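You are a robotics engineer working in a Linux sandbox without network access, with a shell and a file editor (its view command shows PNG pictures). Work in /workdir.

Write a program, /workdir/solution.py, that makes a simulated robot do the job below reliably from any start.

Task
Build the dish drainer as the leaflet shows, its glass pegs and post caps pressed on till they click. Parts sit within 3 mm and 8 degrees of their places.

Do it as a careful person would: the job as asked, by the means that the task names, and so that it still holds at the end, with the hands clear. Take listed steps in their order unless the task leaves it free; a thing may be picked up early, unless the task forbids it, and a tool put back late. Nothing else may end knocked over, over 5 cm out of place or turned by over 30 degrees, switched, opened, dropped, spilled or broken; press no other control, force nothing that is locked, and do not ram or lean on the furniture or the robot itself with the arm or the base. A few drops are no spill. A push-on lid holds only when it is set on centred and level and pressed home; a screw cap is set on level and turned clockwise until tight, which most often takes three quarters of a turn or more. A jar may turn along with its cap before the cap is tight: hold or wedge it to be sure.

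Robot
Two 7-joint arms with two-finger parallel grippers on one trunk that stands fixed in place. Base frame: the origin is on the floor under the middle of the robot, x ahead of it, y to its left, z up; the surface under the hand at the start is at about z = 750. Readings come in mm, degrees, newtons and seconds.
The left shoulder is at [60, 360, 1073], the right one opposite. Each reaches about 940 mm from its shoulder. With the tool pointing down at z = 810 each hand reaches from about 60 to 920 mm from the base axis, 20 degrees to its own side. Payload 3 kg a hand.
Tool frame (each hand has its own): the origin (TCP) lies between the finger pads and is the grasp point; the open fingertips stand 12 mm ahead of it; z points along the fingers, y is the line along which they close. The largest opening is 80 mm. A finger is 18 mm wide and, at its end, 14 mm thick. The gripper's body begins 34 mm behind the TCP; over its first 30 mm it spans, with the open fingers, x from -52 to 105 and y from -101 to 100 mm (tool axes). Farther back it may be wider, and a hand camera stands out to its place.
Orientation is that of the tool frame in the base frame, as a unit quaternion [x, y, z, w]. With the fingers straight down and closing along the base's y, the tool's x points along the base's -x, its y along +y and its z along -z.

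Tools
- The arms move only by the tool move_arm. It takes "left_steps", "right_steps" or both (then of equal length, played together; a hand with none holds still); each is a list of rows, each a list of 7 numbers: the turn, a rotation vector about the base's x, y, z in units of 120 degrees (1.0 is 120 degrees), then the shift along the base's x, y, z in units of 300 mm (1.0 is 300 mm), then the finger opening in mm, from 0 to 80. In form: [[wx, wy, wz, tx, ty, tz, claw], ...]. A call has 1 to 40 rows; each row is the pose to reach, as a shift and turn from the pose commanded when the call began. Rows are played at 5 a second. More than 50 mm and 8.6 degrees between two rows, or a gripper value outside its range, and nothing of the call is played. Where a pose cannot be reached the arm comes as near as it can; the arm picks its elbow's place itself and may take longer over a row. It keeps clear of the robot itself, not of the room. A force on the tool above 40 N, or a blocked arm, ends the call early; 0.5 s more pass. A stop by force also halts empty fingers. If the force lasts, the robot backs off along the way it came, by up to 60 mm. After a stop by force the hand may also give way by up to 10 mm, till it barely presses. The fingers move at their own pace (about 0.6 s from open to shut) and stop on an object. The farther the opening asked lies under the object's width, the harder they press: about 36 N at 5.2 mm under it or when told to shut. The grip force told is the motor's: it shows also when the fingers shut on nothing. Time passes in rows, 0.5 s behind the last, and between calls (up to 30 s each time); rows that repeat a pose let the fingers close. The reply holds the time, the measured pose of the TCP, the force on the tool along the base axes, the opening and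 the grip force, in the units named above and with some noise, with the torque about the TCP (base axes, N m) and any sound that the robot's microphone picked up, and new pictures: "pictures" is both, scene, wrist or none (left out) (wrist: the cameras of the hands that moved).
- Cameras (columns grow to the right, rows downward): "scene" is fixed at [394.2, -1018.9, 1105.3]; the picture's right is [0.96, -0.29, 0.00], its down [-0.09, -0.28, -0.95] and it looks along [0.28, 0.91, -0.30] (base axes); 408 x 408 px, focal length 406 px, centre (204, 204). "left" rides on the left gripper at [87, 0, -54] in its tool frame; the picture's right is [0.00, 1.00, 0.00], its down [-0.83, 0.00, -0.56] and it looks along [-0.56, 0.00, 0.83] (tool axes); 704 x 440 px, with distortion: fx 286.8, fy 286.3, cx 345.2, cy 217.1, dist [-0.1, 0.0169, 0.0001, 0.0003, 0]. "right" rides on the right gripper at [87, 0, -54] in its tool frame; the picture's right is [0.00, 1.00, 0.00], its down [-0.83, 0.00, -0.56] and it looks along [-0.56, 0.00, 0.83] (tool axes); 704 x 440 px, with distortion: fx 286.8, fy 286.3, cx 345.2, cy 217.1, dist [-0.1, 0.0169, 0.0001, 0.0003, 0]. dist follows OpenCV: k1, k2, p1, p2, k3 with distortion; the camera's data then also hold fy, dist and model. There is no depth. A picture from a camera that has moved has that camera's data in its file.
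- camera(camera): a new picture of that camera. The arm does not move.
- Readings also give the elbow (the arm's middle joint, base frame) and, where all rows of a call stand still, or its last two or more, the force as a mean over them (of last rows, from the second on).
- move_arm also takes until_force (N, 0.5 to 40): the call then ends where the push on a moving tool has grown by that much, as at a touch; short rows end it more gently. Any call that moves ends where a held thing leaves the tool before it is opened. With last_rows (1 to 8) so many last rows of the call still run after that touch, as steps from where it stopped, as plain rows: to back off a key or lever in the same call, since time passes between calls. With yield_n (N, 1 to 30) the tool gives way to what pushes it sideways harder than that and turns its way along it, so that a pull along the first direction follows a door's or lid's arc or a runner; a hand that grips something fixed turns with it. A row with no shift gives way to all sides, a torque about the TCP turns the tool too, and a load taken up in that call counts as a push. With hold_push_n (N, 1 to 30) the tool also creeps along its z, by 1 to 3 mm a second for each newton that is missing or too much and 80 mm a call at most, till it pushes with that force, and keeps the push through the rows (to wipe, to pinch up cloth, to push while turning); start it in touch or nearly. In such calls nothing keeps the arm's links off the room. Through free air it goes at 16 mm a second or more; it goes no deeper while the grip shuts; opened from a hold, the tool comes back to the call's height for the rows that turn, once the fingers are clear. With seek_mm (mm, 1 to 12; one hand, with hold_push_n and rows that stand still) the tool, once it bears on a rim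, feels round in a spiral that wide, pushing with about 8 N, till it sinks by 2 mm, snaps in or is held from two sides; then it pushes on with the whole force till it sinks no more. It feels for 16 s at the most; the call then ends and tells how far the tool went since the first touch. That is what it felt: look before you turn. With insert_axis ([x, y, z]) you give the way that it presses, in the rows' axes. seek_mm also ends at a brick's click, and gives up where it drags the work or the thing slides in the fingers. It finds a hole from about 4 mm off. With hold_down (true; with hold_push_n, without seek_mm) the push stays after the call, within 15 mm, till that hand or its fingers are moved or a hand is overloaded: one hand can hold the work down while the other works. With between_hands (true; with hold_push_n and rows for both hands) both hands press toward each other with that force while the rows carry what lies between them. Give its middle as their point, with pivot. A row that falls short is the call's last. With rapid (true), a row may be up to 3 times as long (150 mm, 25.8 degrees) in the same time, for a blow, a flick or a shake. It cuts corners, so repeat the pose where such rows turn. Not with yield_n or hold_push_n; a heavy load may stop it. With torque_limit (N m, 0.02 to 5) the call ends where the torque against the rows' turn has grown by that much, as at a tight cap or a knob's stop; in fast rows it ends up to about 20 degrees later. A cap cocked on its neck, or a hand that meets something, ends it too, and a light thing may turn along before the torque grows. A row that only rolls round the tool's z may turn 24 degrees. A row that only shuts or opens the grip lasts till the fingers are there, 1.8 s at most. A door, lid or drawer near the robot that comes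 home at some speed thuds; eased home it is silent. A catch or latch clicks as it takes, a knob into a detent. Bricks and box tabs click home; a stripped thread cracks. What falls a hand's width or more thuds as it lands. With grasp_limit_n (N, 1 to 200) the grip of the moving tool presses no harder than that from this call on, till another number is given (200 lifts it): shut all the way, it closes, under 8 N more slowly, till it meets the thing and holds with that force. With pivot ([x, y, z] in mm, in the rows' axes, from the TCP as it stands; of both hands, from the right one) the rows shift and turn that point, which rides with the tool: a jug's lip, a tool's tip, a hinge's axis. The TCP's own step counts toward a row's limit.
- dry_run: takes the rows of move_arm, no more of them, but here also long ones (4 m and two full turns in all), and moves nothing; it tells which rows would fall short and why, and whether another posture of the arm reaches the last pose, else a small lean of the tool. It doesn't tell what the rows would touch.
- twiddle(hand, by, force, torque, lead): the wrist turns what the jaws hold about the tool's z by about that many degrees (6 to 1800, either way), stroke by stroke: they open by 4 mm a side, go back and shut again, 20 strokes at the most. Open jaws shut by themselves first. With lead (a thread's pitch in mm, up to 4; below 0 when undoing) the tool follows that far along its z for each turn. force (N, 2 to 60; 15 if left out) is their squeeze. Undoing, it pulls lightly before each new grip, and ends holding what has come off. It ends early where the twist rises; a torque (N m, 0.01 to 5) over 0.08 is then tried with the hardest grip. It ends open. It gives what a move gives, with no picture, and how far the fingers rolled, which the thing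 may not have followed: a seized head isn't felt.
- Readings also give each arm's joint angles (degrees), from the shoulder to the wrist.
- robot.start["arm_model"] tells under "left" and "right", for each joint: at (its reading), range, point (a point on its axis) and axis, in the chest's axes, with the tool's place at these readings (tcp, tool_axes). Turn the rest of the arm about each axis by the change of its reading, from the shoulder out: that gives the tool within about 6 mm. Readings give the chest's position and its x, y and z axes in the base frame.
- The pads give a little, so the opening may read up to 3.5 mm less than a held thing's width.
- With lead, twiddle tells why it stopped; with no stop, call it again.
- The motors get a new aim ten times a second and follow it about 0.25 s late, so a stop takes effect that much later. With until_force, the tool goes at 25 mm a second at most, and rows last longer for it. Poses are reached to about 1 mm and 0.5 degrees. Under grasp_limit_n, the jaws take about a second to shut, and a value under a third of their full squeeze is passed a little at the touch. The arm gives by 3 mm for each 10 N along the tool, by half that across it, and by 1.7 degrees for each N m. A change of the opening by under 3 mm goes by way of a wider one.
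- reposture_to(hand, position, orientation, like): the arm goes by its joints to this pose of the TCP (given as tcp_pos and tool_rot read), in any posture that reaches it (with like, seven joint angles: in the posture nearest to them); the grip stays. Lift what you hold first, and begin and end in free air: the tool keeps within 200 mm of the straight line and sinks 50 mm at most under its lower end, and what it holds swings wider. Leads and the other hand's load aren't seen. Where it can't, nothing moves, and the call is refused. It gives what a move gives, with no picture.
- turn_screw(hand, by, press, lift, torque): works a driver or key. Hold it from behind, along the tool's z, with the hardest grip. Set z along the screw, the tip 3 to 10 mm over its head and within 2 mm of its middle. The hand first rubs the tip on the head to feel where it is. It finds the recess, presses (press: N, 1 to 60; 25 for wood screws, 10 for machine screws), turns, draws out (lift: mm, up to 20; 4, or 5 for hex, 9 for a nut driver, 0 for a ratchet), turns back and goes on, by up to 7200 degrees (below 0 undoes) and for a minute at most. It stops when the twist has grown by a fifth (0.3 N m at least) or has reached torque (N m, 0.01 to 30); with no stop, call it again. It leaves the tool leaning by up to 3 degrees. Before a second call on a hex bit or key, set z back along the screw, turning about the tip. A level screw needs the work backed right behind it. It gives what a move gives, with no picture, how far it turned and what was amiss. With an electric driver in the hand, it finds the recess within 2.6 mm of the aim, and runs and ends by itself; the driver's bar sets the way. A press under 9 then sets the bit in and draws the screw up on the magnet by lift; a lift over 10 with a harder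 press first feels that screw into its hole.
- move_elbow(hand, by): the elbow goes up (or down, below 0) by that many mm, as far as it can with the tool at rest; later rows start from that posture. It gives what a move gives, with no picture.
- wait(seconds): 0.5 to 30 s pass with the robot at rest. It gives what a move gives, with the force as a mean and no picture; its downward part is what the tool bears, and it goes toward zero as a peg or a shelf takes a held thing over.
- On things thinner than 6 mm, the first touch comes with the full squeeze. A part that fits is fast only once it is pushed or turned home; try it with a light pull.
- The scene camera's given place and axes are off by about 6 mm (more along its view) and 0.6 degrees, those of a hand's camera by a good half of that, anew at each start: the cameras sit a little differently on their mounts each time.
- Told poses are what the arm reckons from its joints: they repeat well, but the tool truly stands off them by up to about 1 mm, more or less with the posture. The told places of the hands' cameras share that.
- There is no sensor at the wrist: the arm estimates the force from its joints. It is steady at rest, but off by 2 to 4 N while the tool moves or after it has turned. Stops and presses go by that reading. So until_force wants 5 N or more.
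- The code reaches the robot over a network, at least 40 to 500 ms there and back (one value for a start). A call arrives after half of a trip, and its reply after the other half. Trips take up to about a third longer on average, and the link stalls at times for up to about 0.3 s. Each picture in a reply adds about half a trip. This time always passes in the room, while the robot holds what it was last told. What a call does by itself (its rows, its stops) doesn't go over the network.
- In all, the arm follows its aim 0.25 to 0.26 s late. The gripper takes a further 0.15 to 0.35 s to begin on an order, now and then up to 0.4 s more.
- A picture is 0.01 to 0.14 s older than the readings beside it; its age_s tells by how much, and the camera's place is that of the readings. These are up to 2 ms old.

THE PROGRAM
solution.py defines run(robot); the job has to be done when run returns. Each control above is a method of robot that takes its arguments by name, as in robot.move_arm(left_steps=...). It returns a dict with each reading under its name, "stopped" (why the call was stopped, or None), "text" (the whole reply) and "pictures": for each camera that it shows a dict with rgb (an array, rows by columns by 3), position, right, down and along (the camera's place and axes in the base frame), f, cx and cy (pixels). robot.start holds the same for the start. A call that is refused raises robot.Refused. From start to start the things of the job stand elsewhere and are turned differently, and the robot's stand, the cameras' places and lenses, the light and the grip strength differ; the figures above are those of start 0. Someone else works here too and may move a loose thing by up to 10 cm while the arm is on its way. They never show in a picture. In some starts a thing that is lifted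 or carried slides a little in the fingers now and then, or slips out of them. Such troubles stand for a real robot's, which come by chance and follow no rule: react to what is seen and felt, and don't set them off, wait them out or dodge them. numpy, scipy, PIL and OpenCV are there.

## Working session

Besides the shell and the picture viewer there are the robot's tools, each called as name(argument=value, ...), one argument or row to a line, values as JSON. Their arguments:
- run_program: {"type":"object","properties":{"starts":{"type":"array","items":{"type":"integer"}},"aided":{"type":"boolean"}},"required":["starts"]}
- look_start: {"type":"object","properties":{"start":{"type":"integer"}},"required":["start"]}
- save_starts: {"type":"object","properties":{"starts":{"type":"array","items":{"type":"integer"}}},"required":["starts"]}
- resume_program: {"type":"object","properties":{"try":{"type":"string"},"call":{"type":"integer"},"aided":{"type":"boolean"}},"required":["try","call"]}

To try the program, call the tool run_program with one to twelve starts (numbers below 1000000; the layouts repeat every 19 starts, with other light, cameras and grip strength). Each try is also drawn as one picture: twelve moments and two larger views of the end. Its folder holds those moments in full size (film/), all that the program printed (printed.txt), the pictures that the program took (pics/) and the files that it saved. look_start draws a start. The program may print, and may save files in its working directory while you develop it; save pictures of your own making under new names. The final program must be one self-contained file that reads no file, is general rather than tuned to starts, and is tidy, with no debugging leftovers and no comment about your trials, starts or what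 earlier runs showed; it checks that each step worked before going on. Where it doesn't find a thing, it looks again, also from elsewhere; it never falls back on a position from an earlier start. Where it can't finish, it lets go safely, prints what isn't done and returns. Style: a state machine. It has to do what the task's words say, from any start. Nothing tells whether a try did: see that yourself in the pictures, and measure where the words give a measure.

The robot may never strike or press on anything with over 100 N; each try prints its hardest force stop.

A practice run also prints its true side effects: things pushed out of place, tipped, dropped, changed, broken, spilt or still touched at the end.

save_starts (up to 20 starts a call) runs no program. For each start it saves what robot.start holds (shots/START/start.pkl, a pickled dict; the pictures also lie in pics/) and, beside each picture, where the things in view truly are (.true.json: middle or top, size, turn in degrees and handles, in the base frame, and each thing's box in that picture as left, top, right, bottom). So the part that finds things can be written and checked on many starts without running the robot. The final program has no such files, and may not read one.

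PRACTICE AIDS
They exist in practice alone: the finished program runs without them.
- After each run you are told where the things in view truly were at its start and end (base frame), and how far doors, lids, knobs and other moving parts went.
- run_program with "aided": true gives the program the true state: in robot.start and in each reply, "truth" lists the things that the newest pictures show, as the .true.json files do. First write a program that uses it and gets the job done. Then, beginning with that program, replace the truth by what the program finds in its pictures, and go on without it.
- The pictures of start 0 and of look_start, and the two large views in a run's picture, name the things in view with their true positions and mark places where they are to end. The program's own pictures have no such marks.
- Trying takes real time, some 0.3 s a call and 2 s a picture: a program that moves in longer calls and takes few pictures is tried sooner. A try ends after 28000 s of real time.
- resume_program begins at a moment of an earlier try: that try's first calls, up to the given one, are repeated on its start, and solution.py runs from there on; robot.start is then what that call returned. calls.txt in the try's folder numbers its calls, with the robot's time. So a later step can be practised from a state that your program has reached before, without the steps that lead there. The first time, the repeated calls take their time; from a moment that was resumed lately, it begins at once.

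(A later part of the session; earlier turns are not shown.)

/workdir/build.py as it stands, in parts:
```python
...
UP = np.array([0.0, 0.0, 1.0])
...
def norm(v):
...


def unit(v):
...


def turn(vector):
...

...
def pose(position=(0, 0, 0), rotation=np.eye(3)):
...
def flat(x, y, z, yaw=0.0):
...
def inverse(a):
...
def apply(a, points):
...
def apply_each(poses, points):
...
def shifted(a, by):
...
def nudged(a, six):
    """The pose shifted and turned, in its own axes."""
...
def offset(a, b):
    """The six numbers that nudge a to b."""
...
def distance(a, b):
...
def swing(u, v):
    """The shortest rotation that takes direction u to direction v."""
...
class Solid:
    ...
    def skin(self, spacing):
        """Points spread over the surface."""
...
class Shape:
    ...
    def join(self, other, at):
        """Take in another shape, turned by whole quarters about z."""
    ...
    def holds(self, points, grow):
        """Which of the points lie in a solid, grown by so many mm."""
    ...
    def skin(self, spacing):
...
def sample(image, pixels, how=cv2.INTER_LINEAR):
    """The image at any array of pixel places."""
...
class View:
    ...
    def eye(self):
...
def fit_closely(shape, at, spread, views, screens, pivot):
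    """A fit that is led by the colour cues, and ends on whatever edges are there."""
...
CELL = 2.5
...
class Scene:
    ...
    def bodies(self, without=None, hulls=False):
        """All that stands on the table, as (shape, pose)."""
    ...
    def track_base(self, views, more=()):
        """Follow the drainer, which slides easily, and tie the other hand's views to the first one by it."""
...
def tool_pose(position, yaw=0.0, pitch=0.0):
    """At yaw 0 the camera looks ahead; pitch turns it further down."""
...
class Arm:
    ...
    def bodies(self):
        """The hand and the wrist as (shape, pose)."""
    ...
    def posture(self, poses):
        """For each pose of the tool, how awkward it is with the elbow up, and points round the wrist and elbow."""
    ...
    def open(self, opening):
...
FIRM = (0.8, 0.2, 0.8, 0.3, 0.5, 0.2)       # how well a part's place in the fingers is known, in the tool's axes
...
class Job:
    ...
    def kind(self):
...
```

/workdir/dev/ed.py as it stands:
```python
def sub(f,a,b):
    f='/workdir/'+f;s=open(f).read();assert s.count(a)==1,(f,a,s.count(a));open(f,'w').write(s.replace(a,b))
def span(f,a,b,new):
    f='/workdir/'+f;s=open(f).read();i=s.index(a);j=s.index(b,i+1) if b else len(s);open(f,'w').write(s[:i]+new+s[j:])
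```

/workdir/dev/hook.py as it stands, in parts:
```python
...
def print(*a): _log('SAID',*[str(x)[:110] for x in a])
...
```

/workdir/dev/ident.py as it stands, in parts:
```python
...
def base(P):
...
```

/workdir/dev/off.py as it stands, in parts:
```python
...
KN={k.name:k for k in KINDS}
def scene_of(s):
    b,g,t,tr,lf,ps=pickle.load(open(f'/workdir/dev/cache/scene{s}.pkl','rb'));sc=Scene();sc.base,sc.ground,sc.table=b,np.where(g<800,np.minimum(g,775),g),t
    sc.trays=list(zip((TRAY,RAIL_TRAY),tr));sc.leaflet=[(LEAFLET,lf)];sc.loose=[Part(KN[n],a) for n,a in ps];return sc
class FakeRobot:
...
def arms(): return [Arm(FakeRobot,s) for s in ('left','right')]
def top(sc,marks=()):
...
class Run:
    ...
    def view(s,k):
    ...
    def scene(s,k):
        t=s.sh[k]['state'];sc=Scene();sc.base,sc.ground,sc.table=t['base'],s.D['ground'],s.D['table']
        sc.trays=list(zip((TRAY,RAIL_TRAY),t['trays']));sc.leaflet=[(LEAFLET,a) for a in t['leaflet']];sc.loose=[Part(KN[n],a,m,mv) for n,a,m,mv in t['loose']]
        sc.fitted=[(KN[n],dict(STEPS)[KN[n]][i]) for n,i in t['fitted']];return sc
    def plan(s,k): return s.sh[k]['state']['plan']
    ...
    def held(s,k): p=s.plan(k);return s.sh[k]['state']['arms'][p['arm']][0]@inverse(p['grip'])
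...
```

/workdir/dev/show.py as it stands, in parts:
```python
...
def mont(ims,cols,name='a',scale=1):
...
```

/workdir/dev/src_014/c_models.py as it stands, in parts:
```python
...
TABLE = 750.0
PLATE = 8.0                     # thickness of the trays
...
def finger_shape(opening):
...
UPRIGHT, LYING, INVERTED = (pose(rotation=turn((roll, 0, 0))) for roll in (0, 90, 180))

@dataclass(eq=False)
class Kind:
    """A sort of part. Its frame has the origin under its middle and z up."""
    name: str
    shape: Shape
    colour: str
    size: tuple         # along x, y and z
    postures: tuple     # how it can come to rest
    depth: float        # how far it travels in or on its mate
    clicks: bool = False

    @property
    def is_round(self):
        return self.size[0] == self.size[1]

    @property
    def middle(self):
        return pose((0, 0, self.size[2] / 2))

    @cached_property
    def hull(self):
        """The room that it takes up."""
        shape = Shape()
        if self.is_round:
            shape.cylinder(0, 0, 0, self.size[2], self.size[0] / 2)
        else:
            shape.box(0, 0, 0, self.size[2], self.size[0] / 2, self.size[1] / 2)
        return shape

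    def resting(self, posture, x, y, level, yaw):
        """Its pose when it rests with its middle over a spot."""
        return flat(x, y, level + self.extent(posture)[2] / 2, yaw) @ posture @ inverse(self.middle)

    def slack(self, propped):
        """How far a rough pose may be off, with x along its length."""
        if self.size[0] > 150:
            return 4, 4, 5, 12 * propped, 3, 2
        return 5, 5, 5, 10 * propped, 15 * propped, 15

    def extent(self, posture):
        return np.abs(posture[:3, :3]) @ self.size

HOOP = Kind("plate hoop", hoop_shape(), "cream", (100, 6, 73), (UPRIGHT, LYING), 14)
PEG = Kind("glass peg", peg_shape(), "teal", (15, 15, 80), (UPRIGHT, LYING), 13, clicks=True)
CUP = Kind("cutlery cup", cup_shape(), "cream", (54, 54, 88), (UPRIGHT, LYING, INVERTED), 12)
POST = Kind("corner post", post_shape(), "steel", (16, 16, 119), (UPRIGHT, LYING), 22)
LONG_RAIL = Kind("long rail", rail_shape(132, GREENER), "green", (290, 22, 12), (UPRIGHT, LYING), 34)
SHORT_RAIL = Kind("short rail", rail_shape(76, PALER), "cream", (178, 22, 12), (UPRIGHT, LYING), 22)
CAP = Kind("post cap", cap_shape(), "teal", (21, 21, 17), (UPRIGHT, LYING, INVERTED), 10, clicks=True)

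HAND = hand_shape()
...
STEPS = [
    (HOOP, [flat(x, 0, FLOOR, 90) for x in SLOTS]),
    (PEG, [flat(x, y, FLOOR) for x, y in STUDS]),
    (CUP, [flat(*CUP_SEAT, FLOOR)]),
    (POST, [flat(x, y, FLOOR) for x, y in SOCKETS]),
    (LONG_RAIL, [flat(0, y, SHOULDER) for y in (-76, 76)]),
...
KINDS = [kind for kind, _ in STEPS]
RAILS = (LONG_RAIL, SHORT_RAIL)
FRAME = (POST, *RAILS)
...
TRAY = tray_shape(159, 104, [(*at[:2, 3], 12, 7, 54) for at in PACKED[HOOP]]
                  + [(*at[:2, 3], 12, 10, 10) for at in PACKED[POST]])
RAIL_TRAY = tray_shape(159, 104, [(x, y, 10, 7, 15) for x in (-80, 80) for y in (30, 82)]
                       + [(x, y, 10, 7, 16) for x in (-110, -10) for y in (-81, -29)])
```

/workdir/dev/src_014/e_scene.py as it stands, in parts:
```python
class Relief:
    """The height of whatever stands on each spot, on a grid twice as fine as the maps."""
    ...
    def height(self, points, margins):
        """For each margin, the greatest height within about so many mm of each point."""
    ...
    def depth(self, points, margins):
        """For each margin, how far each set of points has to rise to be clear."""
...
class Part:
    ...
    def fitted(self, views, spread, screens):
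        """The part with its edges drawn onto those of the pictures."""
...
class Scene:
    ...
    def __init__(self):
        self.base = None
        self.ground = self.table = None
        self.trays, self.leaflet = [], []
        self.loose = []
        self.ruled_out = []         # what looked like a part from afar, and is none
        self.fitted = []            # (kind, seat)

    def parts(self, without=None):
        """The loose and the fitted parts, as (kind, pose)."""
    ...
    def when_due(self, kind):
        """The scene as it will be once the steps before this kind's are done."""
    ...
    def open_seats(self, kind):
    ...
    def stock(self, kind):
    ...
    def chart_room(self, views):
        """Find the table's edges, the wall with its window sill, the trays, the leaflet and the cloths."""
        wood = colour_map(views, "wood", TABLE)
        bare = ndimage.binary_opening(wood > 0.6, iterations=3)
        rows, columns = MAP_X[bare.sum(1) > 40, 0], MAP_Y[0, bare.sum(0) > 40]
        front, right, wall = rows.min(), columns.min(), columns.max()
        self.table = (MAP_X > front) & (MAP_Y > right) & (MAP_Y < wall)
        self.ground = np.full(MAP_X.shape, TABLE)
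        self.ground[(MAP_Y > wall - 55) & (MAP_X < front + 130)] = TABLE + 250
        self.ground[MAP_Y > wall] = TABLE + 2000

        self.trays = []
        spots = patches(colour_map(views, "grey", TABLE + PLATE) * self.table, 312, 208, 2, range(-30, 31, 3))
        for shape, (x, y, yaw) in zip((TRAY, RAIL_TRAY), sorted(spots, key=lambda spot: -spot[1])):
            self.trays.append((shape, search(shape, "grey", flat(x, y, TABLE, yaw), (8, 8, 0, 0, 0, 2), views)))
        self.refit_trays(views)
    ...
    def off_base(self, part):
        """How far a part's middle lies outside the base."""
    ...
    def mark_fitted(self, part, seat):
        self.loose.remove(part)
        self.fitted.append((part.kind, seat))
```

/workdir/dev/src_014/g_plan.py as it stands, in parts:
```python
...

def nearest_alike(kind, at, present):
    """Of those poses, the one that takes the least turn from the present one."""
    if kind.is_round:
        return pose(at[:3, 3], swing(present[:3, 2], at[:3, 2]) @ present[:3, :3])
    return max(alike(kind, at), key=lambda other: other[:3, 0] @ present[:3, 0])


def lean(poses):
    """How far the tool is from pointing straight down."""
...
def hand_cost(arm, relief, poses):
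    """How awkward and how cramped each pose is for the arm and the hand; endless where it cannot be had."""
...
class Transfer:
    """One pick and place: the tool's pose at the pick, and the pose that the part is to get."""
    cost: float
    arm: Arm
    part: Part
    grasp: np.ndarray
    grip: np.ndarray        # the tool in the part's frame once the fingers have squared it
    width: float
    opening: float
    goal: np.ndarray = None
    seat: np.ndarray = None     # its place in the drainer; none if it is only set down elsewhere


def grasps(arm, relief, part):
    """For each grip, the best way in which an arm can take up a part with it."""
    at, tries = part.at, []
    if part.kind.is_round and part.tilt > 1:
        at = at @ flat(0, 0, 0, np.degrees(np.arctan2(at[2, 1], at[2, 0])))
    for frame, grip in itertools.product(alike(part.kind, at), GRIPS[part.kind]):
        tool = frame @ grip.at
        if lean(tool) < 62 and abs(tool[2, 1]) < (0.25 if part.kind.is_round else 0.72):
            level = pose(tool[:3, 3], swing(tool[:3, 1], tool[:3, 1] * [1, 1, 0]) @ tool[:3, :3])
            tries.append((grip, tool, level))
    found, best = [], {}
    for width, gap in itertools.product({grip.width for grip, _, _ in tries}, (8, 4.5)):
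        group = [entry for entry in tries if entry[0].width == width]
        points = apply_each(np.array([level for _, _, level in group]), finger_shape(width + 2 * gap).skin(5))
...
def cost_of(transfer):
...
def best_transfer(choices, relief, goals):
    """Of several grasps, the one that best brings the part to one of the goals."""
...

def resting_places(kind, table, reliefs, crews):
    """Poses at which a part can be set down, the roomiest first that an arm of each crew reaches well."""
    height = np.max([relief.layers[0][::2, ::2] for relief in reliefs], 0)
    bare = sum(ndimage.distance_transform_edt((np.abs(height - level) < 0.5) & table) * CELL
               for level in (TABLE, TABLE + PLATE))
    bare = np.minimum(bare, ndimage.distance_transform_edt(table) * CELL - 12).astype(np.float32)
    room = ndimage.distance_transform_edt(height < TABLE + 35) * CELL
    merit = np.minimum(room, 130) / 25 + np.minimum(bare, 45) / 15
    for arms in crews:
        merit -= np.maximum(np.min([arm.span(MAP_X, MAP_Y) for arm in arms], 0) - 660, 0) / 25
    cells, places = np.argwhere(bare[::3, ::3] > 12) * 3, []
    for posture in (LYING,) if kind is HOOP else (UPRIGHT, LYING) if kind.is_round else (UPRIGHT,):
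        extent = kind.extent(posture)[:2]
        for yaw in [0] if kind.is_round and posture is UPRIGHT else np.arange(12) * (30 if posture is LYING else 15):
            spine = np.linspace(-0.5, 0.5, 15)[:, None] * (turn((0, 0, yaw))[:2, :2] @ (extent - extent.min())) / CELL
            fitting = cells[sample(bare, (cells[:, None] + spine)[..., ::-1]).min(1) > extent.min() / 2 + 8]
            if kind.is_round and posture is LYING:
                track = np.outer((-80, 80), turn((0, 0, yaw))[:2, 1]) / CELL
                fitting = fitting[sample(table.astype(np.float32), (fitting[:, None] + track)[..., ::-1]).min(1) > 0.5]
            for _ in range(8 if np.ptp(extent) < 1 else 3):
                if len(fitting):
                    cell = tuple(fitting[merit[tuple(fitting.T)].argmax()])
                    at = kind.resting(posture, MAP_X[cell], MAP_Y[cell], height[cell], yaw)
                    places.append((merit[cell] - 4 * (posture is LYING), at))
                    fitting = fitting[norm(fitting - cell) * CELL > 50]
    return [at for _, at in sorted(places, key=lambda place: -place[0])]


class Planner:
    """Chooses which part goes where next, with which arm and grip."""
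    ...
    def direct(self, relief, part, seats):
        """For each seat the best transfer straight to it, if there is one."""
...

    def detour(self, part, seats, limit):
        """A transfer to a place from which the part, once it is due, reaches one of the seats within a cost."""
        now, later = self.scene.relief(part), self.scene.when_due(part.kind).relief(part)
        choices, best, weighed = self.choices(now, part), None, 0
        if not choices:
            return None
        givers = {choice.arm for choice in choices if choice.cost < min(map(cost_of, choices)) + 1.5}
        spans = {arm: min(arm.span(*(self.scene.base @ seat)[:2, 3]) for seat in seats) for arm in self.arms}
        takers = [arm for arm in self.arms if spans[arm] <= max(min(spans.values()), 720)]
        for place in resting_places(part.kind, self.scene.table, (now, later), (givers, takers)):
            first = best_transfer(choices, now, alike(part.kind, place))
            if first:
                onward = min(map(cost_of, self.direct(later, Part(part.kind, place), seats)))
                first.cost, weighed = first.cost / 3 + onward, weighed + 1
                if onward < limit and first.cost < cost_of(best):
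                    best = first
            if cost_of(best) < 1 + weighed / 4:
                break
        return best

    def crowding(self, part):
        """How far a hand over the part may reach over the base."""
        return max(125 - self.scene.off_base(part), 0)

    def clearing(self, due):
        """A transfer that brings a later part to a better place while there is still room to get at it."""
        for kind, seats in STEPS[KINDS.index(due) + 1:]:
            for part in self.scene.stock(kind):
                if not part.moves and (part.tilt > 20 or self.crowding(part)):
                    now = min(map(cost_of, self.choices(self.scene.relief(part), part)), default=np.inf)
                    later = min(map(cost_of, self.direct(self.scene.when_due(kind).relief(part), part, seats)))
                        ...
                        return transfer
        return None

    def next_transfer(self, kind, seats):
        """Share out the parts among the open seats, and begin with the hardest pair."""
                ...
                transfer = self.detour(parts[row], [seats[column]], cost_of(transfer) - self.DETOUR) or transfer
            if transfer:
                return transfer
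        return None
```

View /workdir/view/a.png

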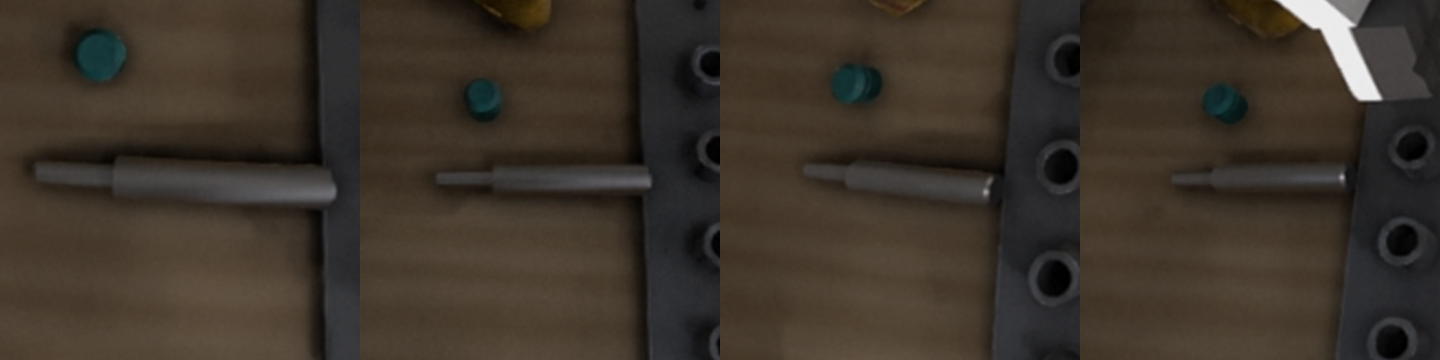

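```bash
cd /workdir/dev && export OMP_NUM_THREADS=1 && cat > t.py <<'E'
from off import *
from multiprocessing import Pool
def one(s):
    R=Run(f'014_start{s}');out=[]
    for k,x in enumerate(R.sh):
        if x['tag']!='align' or x['hand']!=R.plan(k)['arm']: continue
        if s==11 and k>56: break
        p=R.plan(k);kind=KN[p['kind']];sc=R.scene(k);h=R.held(k);scr=sc.bodies()
        sets=[[R.view(k)]]
        if k+1<len(R.sh) and R.sh[k+1]['tag']=='align' and R.sh[k+1]['hand']!=x['hand']: sets.append(sets[0]+[R.view(k+1)]);sc.track_base(sets[1],[(kind.shape,h)])
        for vs in sets:
            q0=fit_closely(kind.shape,h,FIRM,vs,scr,p['grip'])[1]
            r=[fit_closely(kind.shape,shifted(h,-d*UP),(1,.2,2,.3,1.5,.2),vs,scr,p['grip']) for d in range(3,28,3)]
            at,q=max(r,key=lambda a:a[1])
            out.append((s,k,kind.name,len(vs),q0,q,offset(h@p['grip'],at@p['grip'])[[0,2,4]]))
    return out
if __name__=='__main__':
    O=sum(Pool(2).map(one,[2,3,4,7,10,11,13,15,18]),[]);pickle.dump(O,open('/tmp/o.pkl','wb'))
    for kn in KN:
        a=np.array([o[4:6] for o in O if o[2]==kn and o[3]==1]);print(kn,len(a),'firm',np.percentile(a[:,0],[0,10,50,90]),'slid-firm',np.percentile(a[:,1]-a[:,0],[10,50,90,100]))
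    for o in O:
        if o[5]>o[4]+.05 or o[4]<.5:print(*o[:4],'%.2f %.2f'%o[4:6],o[6].round(1))
E
time python t.py
```

```text
plate hoop 46 firm [0.62 0.75 0.84 0.9 ] slid-firm [-0.02  0.01  0.04  0.09]
glass peg 18 firm [0.79 0.81 0.93 0.94] slid-firm [-0.09 -0.05  0.02  0.06]
cutlery cup 9 firm [0.85 0.87 0.93 0.96] slid-firm [-0.21 -0.15 -0.09 -0.07]
corner post 35 firm [0.54 0.7  0.87 0.92] slid-firm [-0.1  -0.06  0.1   0.31]
long rail 14 firm [0.81 0.87 0.91 0.92] slid-firm [-0.01  0.    0.03  0.09]
short rail 24 firm [0.75 0.85 0.9  0.93] slid-firm [-0.17 -0.1   0.    0.04]
post cap 28 firm [0.58 0.86 0.92 0.93] slid-firm [-0.28 -0.17 -0.06  0.16]
2 58 long rail 1 0.81 0.90 [-0.   2.4 -0. ]
2 61 long rail 2 0.86 0.92 [ 0.   0.3 -0. ]
2 97 post cap 1 0.58 0.67 [-0.4  3.3  0. ]
4 18 plate hoop 1 0.76 0.83 [-0.4  1.7  0.5]
7 38 glass peg 2 0.73 0.78 [-0.5  3.1 -0.5]
10 56 corner post 1 0.81 0.87 [ 0.2  5.7 -1.1]
11 20 plate hoop 1 0.62 0.71 [-0.   5.4  0.1]
11 33 plate hoop 2 0.61 0.81 [ 0.   4.1 -0.5]
11 50 corner post 1 0.55 0.77 [ 0.  21.2  0.6]
11 51 corner post 1 0.58 0.85 [ 0.2 20.9  0.7]
11 51 corner post 2 0.69 0.90 [-0.  21.1  0.4]
11 53 corner post 1 0.54 0.85 [ 0.2 20.8  0.5]
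11 53 corner post 2 0.65 0.89 [-0.2 21.2  0.4]
11 55 corner post 1 0.65 0.78 [ 0.  20.3  0.5]
11 55 corner post 2 0.57 0.79 [-0.3 21.1 -0.2]
15 32 plate hoop 1 0.82 0.88 [-0.4  2.   0.3]
15 117 post cap 1 0.63 0.80 [-0.1  6.4 -0.1]
18 34 glass peg 1 0.85 0.91 [ 0.2  3.1 -0.6]
real	0m35.266s
user	0m57.942s
sys	0m0.645s
```

```bash
cd /workdir/dev && export OMP_NUM_THREADS=1 && cat > t.py <<'E'
from ed import *
G='src/g_plan.py'
span(G,'@dataclass(eq=False)\nclass Grip','def nearest_alike','''@dataclass(eq=False)
class Grip:
    """A way to hold a part: the tool in the part's frame, the width there, and how much higher it would still hold."""
    at: np.ndarray
    width: float
    slack: float
    cost: float


def grips(kind, spots, width, slack, frame=np.eye(4), tilts=range(-165, 181, 15)):
    """The grips at spots (x, z, cost) of a frame, at every tilt that keeps the hand off the part."""
    found, points = [], kind.shape.skin(4)
    for (x, z, cost), tilt in itertools.product(spots, tilts):
        at = frame @ tool_pose((x, 0, z), 0, tilt)
        if not HAND.holds(apply(inverse(at), points), 2).any():
            found.append(Grip(at, width, slack, cost))
    return found


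GRIPS = {
    HOOP: grips(HOOP, [(0, 58, 0)], 6, 8) + grips(HOOP, [(0, 73, 3)], 6, 4, tilts=[0]),
    PEG: grips(PEG, [(0, 64, 0), (0, 70, 0.4), (0, 40, 0.6)], 13, 10),
    CUP: (grips(CUP, [(0, 74, 0), (0, 81, 0.4), (0, 67, 0.3)], 54, 8) + grips(CUP, [(0, 44, 0.6)], 52, 8)
          + grips(CUP, [(0, 16, 1)], 49, 8)),
    POST: grips(POST, [(0, 101, 0)], 9, 8) + grips(POST, [(0, 73, 0.5), (0, 50, 0.8)], 16, 10),
    LONG_RAIL: grips(LONG_RAIL, [(x, 6, abs(x) / 30) for x in range(-105, 106, 15)], 22, 15),
    SHORT_RAIL: grips(SHORT_RAIL, [(x, 6, abs(x) / 30) for x in range(-45, 46, 15)], 22, 15),
    CAP: grips(CAP, [(0, 14, 0), (0, 16, 0.3), (0, 8, 0.5), (0, 1, 1)], 21, 8),
}
# Further grips, for parts that have fallen over.
ON_EDGE = pose((0, 0, 6), turn((90, 0, 0)))
ODD_GRIPS = {
    HOOP: (grips(HOOP, [(0, 56, 1)], 19, 14, flat(0, 0, 0, 90), (-45, -40, 40, 45))
           + grips(HOOP, [(0, 42, 1)], 19, 13, flat(0, 0, 0, 90), (-120, -105, -90, -75, -60, 60, 75, 90, 105, 120))
           + grips(HOOP, [(0, 12, 1), (-38, 10, 1), (38, 10, 1), (-40, 44, 1.5), (40, 44, 1.5)], 6, 8)),
    PEG: grips(PEG, [(0, 12, 1)], 14, 10),
    POST: grips(POST, [(0, 10, 1), (0, 30, 1)], 16, 10) + grips(POST, [(0, 112, 1)], 9, 8),
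    LONG_RAIL: grips(LONG_RAIL, [(x, z, 1) for x in (-90, -45, 0, 45, 90) for z in (-12, 12)], 12, 6, ON_EDGE),
    SHORT_RAIL: grips(SHORT_RAIL, [(x, z, 1) for x in (-45, 0, 45) for z in (-12, 12)], 12, 6, ON_EDGE),
}


def alike(kind, at):
    """The poses that a part cannot be told apart in."""
    return np.array([at @ flat(0, 0, 0, spin) for spin in range(0, 360, 15 if kind.is_round else 180)])


def toppling(kind, at):
    """Leaning poses from which a part falls into a low resting pose when it is let go."""
    centre, points = pose(Part(kind, at).centre), kind.hull.skin(10)
    leans = [centre @ pose(rotation=turn(turn((0, 0, way))[0] * kind.topple)) @ inverse(centre)
             for way in range(0, 360, 30)]
    poses = np.concatenate([tip @ alike(kind, at)[::1 + 2 * kind.is_round] for tip in leans])
    poses[:, 2, 3] += apply(at, points)[:, 2].min() + 6 - apply_each(poses, points)[..., 2].min(1)
    return poses


''')
sub(G,'''    seat: np.ndarray = None     # its place in the drainer; none if it is only set down elsewhere
''','''    seat: np.ndarray = None     # its place in the drainer; none if it is only set down elsewhere
    topples: bool = False       # it is let go leaning
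''')
sub(G,'''    """One pick and place: the tool's pose at the pick, and the pose that the part is to get."""''','''    """One pick and place: the tool's pose at the pick, and the pose that the part is to get. Width 0 drags it."""''')
sub(G,'''    at, tries = part.at, []
''','''    at, tries = part.at, []
    usable = GRIPS[part.kind] + ODD_GRIPS.get(part.kind, []) * bool(part.tilt > 20)
''')
sub(G,'itertools.product(alike(part.kind, at), GRIPS[part.kind]):','itertools.product(alike(part.kind, at), usable):')
span(G,'    def detour(self','    def crowding','''    def stops(self, part, seats, variants=alike):
        """Places where a part can be set down on its way to the seats, the roomiest first, each with its transfer."""
        now, later = self.scene.relief(part), self.scene.when_due(part.kind).relief(part)
        choices = self.choices(now, part)
        if not choices:
            return
        givers = {choice.arm for choice in choices if choice.cost < min(map(cost_of, choices)) + 1.5}
        spans = {arm: min(arm.span(*(self.scene.base @ seat)[:2, 3]) for seat in seats) for arm in self.arms}
        takers = [arm for arm in self.arms if spans[arm] <= max(min(spans.values()), 720)]
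        for place in resting_places(part.kind, self.scene.table, (now, later), (givers, takers)):
            if variants is alike or part.kind.extent(place)[2] < 25:
                if first := best_transfer(choices, now, variants(part.kind, place)):
                    yield Part(part.kind, place), replace(first, topples=variants is toppling)

    def detour(self, part, seats, limit=np.inf):
        """A transfer to a place from which the part, once it is due, reaches one of the seats within a cost."""
        later, best = self.scene.when_due(part.kind).relief(part), None
        for weighed, (stop, first) in enumerate(self.stops(part, seats), 1):
            onward = min(map(cost_of, self.direct(later, stop, seats)))
            first.cost = first.cost / 3 + onward
            if onward < limit and first.cost < cost_of(best):
                best = first
            if cost_of(best) < 1 + weighed / 4:
                break
        return best

    def laying(self, part, seats):
        """A transfer that lays a part down so that at most one more stop gets it to a seat."""
        later = self.scene.when_due(part.kind).relief(part)
        for stop, first in itertools.chain(self.stops(part, seats), self.stops(part, seats, toppling)):
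            if any(self.direct(later, stop, seats)) or self.detour(stop, seats):
                return first
        return None

    def dragging(self, part):
        """A pull with the shut fingertips, pressed on a part, to where there is room to grasp it."""
        relief, fingers = self.scene.relief(part), finger_shape(0).skin(5)
        points = apply(part.at, part.kind.shape.skin(5))
        tops = np.c_[points[:, :2], Relief(0 * self.scene.ground, [(part.kind.shape, part.at)]).height(points, [2])[0]]
        crest = [top for top in tops if top[2] > tops[norm((tops - top)[:, :2]) < 9, 2].max() - 2]
        crest = sorted(crest, key=lambda top: norm((top - points.mean(0))[:2]))[::len(crest) // 6 + 1]
        tools = np.array([tool_pose(top, yaw, pitch) @ pose((0, 0, -12)) for top in crest
                          for pitch in (0, -25) for yaw in range(0, 360, 30)])
        costs, sunk = norm(tools[:, :3, 3] - points.mean(0)) / 15, max(relief.depth(points, [0])[0], 0)
        ways = [length * turn((0, 0, yaw))[0] for length in (25, 50, 80) for yaw in range(0, 360, 20)]
        ways = [way for way in ways if relief.depth(points + np.linspace(0, way, 12)[:, None], [0]).max() < sunk + 2
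                and sample(self.scene.inland, ((part.centre + way)[:2] - Relief.ORIGIN)[::-1] / CELL) > 40]
        gains = [min(map(cost_of, self.choices(relief, Part(part.kind, shifted(part.at, way)))), default=np.inf)
                 + 3 * np.mean(relief.height(points + way, [10, 20, 35]) > points[:, 2] + 3) for way in ways]
        for way in np.array(ways)[np.argsort(gains)[:np.isfinite(gains).sum()]]:
            sweep = np.concatenate([pose(share * way) @ tools for share in (0, 0.25, 0.5, 0.75, 1)])
            caught = np.where(relief.depth(apply_each(sweep, fingers), [2])[0] > -3, np.inf, 0)
            totals = [costs + (hand_cost(arm, relief, sweep) + caught).reshape(5, -1).max(0) for arm in self.arms]
            arm, tool = np.unravel_index(np.argmin(totals), np.shape(totals))
            if np.isfinite(totals[arm][tool]):
                return Transfer(0, self.arms[arm], part, tools[tool], inverse(part.at) @ tools[tool], 0, 0,
                                shifted(part.at, way))
        return None

    def unfitting(self, part):
        """A transfer that takes a fitted part out again, if it keeps the hands from a loose one."""
        trial, locked = copy.copy(self.scene), any(kind is CAP for kind, _ in self.scene.fitted)
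        trial.fitted = [(kind, seat) for kind, seat in self.scene.fitted if kind.clicks or locked and kind in FRAME]
        if not self.choices(trial.relief(part), part):
            return None
        for kind, seat in sorted(self.scene.fitted, key=lambda entry: -distance(self.scene.base @ entry[1], part.at)):
            trial.fitted.append((kind, seat))
            if not self.choices(trial.relief(part), part):
                if kind in FRAME and any(other in RAILS for other, _ in self.scene.fitted):
                    kind, seat = [entry for entry in self.scene.fitted if entry[0] in RAILS][-1]
                return self.detour(self.scene.mark_loose(kind, seat), [seat])
        return None

    def freeing(self, part, seats):
        """The first of several moves for a part that cannot be brought to a seat with one stop."""
        return self.laying(part, seats) or self.dragging(part) or self.unfitting(part)

''')
sub(G,'''    def clearing(self, due):
''','''    def emptying(self, due):
        """A transfer that gets a later part out of the drainer, where it has fallen."""
        for kind, seats in STEPS[KINDS.index(due) + 1:]:
            for part in self.scene.stock(kind):
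                if self.scene.off_base(part) < 0 and (transfer := self.detour(part, seats) or self.freeing(part, seats)):
                    return transfer
        return None

    def clearing(self, due):
''')
sub(G,'''            if transfer:
                return transfer
        return None
''','''            if transfer := transfer or min(table[row], key=cost_of) or self.freeing(parts[row], seats):
                return transfer
        return None
''')
sub(G,'for posture in (LYING,) if kind is HOOP else (UPRIGHT, LYING) if kind.is_round else (UPRIGHT,):','for posture in (UPRIGHT,) if kind in RAILS else (UPRIGHT, LYING):')
sub(G,'def resting_places(kind, table, reliefs, crews):','def resting_places(kind, inland, reliefs, crews):')
sub(G,'''    bare = sum(ndimage.distance_transform_edt((np.abs(height - level) < 0.5) & table) * CELL
               for level in (TABLE, TABLE + PLATE))
    bare = np.minimum(bare, ndimage.distance_transform_edt(table) * CELL - 12).astype(np.float32)
''','''    bare = sum(ndimage.distance_transform_edt(np.abs(height - level) < 0.5) * CELL for level in (TABLE, TABLE + PLATE))
    bare = np.minimum(bare, inland - 12).astype(np.float32)
''')
sub(G,'sample(table.astype(np.float32), (fitting[:, None] + track)[..., ::-1]).min(1) > 0.5]','sample(inland, (fitting[:, None] + track)[..., ::-1]).min(1) > 0]')
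sub(G,'resting_places(part.kind, self.scene.table,','resting_places(part.kind, self.scene.inland,')
C='src/c_models.py'
sub(C,'''    clicks: bool = False
''','''    topple: float       # how far it may lean when it is let go to lie flat
    clicks: bool = False
''')
for a,b in (('LYING), 14)','LYING), 14, 55)'),('13, clicks','13, 45, clicks'),('INVERTED), 12)','INVERTED), 12, 0)'),('119), (UPRIGHT, LYING), 22)','119), (UPRIGHT, LYING), 22, 45)'),('LYING), 34)','LYING), 34, 45)'),('12), (UPRIGHT, LYING), 22)','12), (UPRIGHT, LYING), 22, 45)'),('10, clicks','10, 24, clicks')): sub(C,a,b)
S='src/e_scene.py'
sub(S,'''        self.ground = self.table = None
''','''        self.ground = self.table = None
        self.inland = None          # how far each spot lies from the table's edges
''')
sub(S,'''        self.ground = np.full(''','''        self.inland = (ndimage.distance_transform_edt(self.table) * CELL).astype(np.float32)
        self.ground = np.full(''')
sub(S,'''        self.fitted.append((part.kind, seat))
''','''        self.fitted.append((part.kind, seat))

    def mark_loose(self, kind, seat):
        self.fitted = [entry for entry in self.fitted if entry[1] is not seat]
        self.loose.append(Part(kind, self.base @ seat))
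        return self.loose[-1]
''')
sub('dev/off.py',"sc.trays=list(zip((TRAY,RAIL_TRAY),tr));","sc.inland=(ndimage.distance_transform_edt(sc.table)*CELL).astype(np.float32);sc.trays=list(zip((TRAY,RAIL_TRAY),tr));")
sub('dev/off.py',"        sc.trays=list(zip((TRAY,RAIL_TRAY),t['trays']));","        sc.inland=(ndimage.distance_transform_edt(sc.table)*CELL).astype(np.float32);sc.trays=list(zip((TRAY,RAIL_TRAY),t['trays']));")
E
python t.py; cat > drops.py <<'E'
from off import *
from multiprocessing import Pool
def lay(sc,kind,posture,x,y,yaw,rng):
    at=kind.resting(posture,x,y,TABLE,yaw);rel=Relief(sc.ground,sc.bodies());d=rel.depth(apply(at,kind.hull.skin(4)),[0])[0]
    return noisy(kind,shifted(at,d*UP),rng),d
def noisy(kind,at,rng): return nudged(at@kind.middle,rng.normal(size=6)*[.4,.4,.4,.7,.7,.7])@inverse(kind.middle)
def case(ki,n):
    rng=np.random.default_rng(n*10+ki);kind=KINDS[ki];sc=scene_of(int(rng.integers(19))).when_due(kind);seats=sc.open_seats(kind);st=sc.stock(kind)
    for i in rng.permutation(len(seats))[:rng.integers(len(seats))]: sc.mark_fitted(sc.stock(kind)[0],seats[i])
    p=sc.stock(kind)[0];sc.loose.remove(p)
    while True:
        u=rng.random();xy=(p.centre*u+(1-u)*(sc.base@sc.open_seats(kind)[0])[:3,3])[:2]+rng.normal(size=2)*45
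        po=int(rng.integers(len(kind.postures)) if kind in (CUP,CAP,*RAILS) else 1)
        at,d=lay(sc,kind,kind.postures[po],*xy,rng.random()*360,rng)
        if d<(26 if kind not in RAILS else 100):break
    p=Part(kind,at);sc.loose.append(p);return sc,p,rng,f'{kind.name[-4:]}{n} {"ULI"[po]} {xy.round().astype(int).tolist()} h{d:.0f} ob{sc.off_base(p):.0f}:'
def one(a):
    sc,p,rng,o=case(*a);kind=p.kind;P=Planner(sc,arms());t0=time.time();ok=False
    for step in range(14):
        due=next(k for k in KINDS if sc.open_seats(k))
        t=P.emptying(due) or P.next_transfer(due,sc.open_seats(due))
        if not t:o+=' NONE';break
        mine=t.part is p;sc.loose.remove(t.part)
        o+=' '+('' if mine else '~'+t.part.kind.name[-4:])+t.arm.side[0]+(f'{t.cost:.0f}/{lean(t.grasp):.0f}>{lean(t.goal@t.grip):.0f}' if mine else '')
        if t.seat is not None:
            sc.fitted.append((t.part.kind,t.seat))
            if mine: ok=True;break
            continue
        g=t.goal
        if t.topples:
            k=np.argmax(np.abs(g[2,:3])*[0,kind is HOOP,kind in RAILS]) if not kind.is_round else None
            c=Part(kind,g).centre
            if k is None:
                z=g[:3,2];tz=UP*np.sign(z[2]) if kind is CAP and abs(z[2])>.7 else unit(z*[1,1,0]);Rm=swing(z,tz)@g[:3,:3];h=kind.size[2]/2 if abs(tz[2])>.5 else kind.size[0]/2
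            else: Rm=swing(g[:3,k]*np.sign(g[2,k]),UP)@g[:3,:3];h=kind.size[k]/2
            g=pose((*c[:2],sc.relief().height(c,[0])[0]+h),Rm)@inverse(kind.middle)
        q=Part(t.part.kind,noisy(t.part.kind,g,rng),moves=t.part.moves+1);sc.loose.append(q);o+='['+('drag' if not t.width else 'T' if t.topples else '')+('L' if q.tilt>45 else 'U')+']'
        if mine:p=q
    return a[0],ok,step+1,time.time()-t0,o
if __name__=='__main__':
    ks=[int(c) for c in sys.argv[1]];N=int(sys.argv[2]);R=Pool(2).map(one,[(k,n) for k in ks for n in range(N)],1)
    for k in ks:
        r=[x for x in R if x[0]==k];print(KINDS[k].name,sum(x[1] for x in r),'/',len(r),'steps %.1f tmax %.0f'%(np.mean([x[2] for x in r]),max(x[3] for x in r)))
        for x in r:
            if not x[1] or len(sys.argv)>3:print('  ',x[4][:170],'%.0fs'%x[3])
E
time timeout 570 python drops.py 013 6 v
```

```text
multiprocessing.pool.RemoteTraceback: 
"""
Traceback (most recent call last):
  File "/workdir/dev/drops.py", line 21, in one
    t=P.emptying(due) or P.next_transfer(due,sc.open_seats(due))
                         ~~~~~~~~~~~~~~~^^^^^^^^^^^^^^^^^^^^^^^^
  File "/workdir/build.py", line 1790, in next_transfer
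    if transfer := transfer or min(table[row], key=cost_of) or self.freeing(parts[row], seats):
                                                               ~~~~~~~~~~~~^^^^^^^^^^^^^^^^^^^
  File "/workdir/build.py", line 1755, in freeing
    return self.laying(part, seats) or self.dragging(part) or self.unfitting(part)
                                       ~~~~~~~~~~~~~^^^^^^
  File "/workdir/build.py", line 1726, in dragging
    and sample(self.scene.inland, ((part.centre + way)[:2] - Relief.ORIGIN)[::-1] / CELL) > 40]
        ~~~~~~^^^^^^^^^^^^^^^^^^^^^^^^^^^^^^^^^^^^^^^^^^^^^^^^^^^^^^^^^^^^^^^^^^^^^^^^^^^
  File "/workdir/build.py", line 529, in sample
    return values.reshape(-1, *image.shape[2:])[:count].reshape(*pixels.shape[:-1], *image.shape[2:])
           ~~~~~~~~~~~~~~~~~~~~~~~~~~~~~~~~~~~~~~~~~~~~~~~~~~~~^^^^^^^^^^^^^^^^^^^^^^^^^^^^^^^^^^^^^^
TypeError: reshape() takes exactly 1 argument (0 given)
"""

The above exception was the direct cause of the following exception:

Traceback (most recent call last):
  File "/workdir/dev/drops.py", line 41, in <module>
    ks=[int(c) for c in sys.argv[1]];N=int(sys.argv[2]);R=Pool(2).map(one,[(k,n) for k in ks for n in range(N)],1)
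                                                          ~~~~~~~~~~~^^^^^^^^^^^^^^^^^^^^^^^^^^^^^^^^^^^^^^^^^^^^^
TypeError: reshape() takes exactly 1 argument (0 given)

real	1m49.626s
user	3m23.078s
sys	0m5.557s
```

```bash
cd /workdir/dev && export OMP_NUM_THREADS=1 && python - <<'E'
from ed import *
sub('src/d_vision.py','.reshape(*pixels.shape[:-1], *image.shape[2:])','.reshape(pixels.shape[:-1] + image.shape[2:])')
E
time timeout 570 python drops.py 013 6 v 2>&1 | tail -30
```

```text
plate hoop 5 / 6 steps 5.2 tmax 118
   hoop0 L [715, 190] h21 ob3: l4/50>40[U] l0/1>0 2s
   hoop1 L [501, 195] h20 ob40: r6/16>42[TL] r6/46>45[U] ~hoopl ~hoopl r3/0>0 4s
   hoop2 L [726, 82] h21 ob-85: l5/44>45[U] l0/1>0 2s
   hoop3 L [658, 82] h21 ob4: r5/30>25[TL] r3/50>40[U] ~hoopl ~hoopr r3/0>0 6s
   hoop4 L [709, -23] h22 ob-33: r0/0>0[dragL] r3/1>0[L] r10/50>40 5s
   hoop5 L [659, 87] h22 ob-67: l0/0>0[dragL] l0/0>0[dragL] l0/0>0[dragL] l0/0>0[dragL] l0/0>0[dragL] l0/0>0[dragL] l0/0>0[dragL] l0/0>0[dragL] l0/0>0[dragL] l0/0>0[dragL] l 118s
glass peg 6 / 6 steps 4.2 tmax 199
    peg0 L [759, 235] h17 ob-34: l4/15>7[TL] r0/0>0[dragL] r0/0>0[dragL] r4/42>45[U] l1/1>0 199s
    peg1 L [724, 173] h20 ob78: l15/1>0[L] r15/30>60 9s
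    peg2 L [732, 315] h8 ob68: l6/1>0[L] l5/1>1[L] l3/15>15[L] l3/16>15[L] l3/16>15[L] l4/15>15[L] l4/30>60[U] l0/1>0 55s
    peg3 L [642, 227] h20 ob211: l13/29>60 4s
    peg4 L [695, 429] h20 ob131: l3/30>60[U] l0/1>0 5s
    peg5 L [690, 81] h19 ob-34: ~hoopl[U] ~hoopl[U] r13/15>15[L] ~hoopl ~hoopl r2/46>45[U] r0/0>0 16s
corner post 6 / 6 steps 2.2 tmax 8
   post0 L [695, 250] h20 ob111: l9/1>1[L] r9/46>45 7s
   post1 L [552, 429] h20 ob339: l3/31>60[U] r0/1>0 3s
   post2 L [571, -170] h-0 ob28: r0/0>0[dragL] r10/0>0[L] r8/45>45 8s
   post3 L [694, 288] h20 ob103: l10/1>1[L] l9/29>60 6s
   post4 L [478, 447] h20 ob245: l8/1>0[L] l7/45>45 5s
   post5 L [543, 353] h20 ob197: l10/0>0[L] l10/30>60 5s
real	3m54.146s
user	7m23.639s
sys	0m14.975s
```

```bash
cd /workdir/dev && export OMP_NUM_THREADS=1 && cat > t.py <<'E'
from drops import *
A=arms()
# posture cost of leaning tools over yaw at a few spots
for a,xy in ((A[1],(500,-300)),(A[1],(700,-300)),(A[1],(450,-50)),(A[1],(650,0))):
    for pitch in (-45,45):
        c=a.posture(np.array([tool_pose((*xy,780+30*(pitch>0)),y,pitch) for y in range(-180,180,15)]))[0]
        print(xy,pitch,' '.join('%2.0f'%v if np.isfinite(v) else ' .' for v in c))
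ims=[]
for ki,n in ((0,5),(1,2)):
    sc,p,rng,o=case(ki,n);P=Planner(sc,A);rel=sc.relief(p)
    pl=resting_places(p.kind,sc.inland,(rel,),(A,));up=[x for x in pl if x[2,2]>.9]
    print(o,len(P.choices(rel,p)),len(up),len(pl),[(round(s.tilt),round(f.cost)) for s,f in P.stops(p,sc.open_seats(p.kind))][:12])
    ims.append(top(sc,[x[:3,3] for x in up]))
mont(ims,2,scale=.6)
E
python t.py
```

```text
(500, -300) -45  1  1  2  .  .  .  .  .  .  .  .  .  .  .  .  .  .  .  1  1  0  0  0  1
(500, -300) 45  .  .  .  .  .  2  1  1  0  0  0  0  0  0  0  0  0  0  0  1  2  .  .  .
(700, -300) -45  .  .  .  .  .  .  .  .  .  .  .  .  .  .  .  .  .  1  1  0  0  1  2  .
(700, -300) 45  .  .  .  .  2  1  1  0  0  1  2  .  .  .  .  1  1  0  0  1  1  .  .  .
(450, -50) -45  0  1  1  1  2  .  .  .  .  .  .  .  .  .  .  .  .  .  .  2  1  1  0  0
(450, -50) 45  .  .  .  .  .  .  .  2  1  0  0  0  0  0  0  0  0  0  0  0  1  1  2  .
(650, 0) -45  .  .  .  .  .  .  .  .  .  .  .  .  .  .  .  .  .  .  1  1  1  1  2  .
(650, 0) 45  .  .  .  .  .  .  1  1  0  1  2  .  .  .  .  .  .  .  2  1  0  1  1  .
hoop5 L [659, 87] h22 ob-67: 7 36 72 []
 peg2 L [732, 315] h8 ob68: 26 8 44 [(90, 6), (90, 5), (90, 5), (90, 5), (90, 5), (90, 5), (90, 3), (90, 2), (90, 4), (90, 3), (90, 3), (90, 3)]
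```

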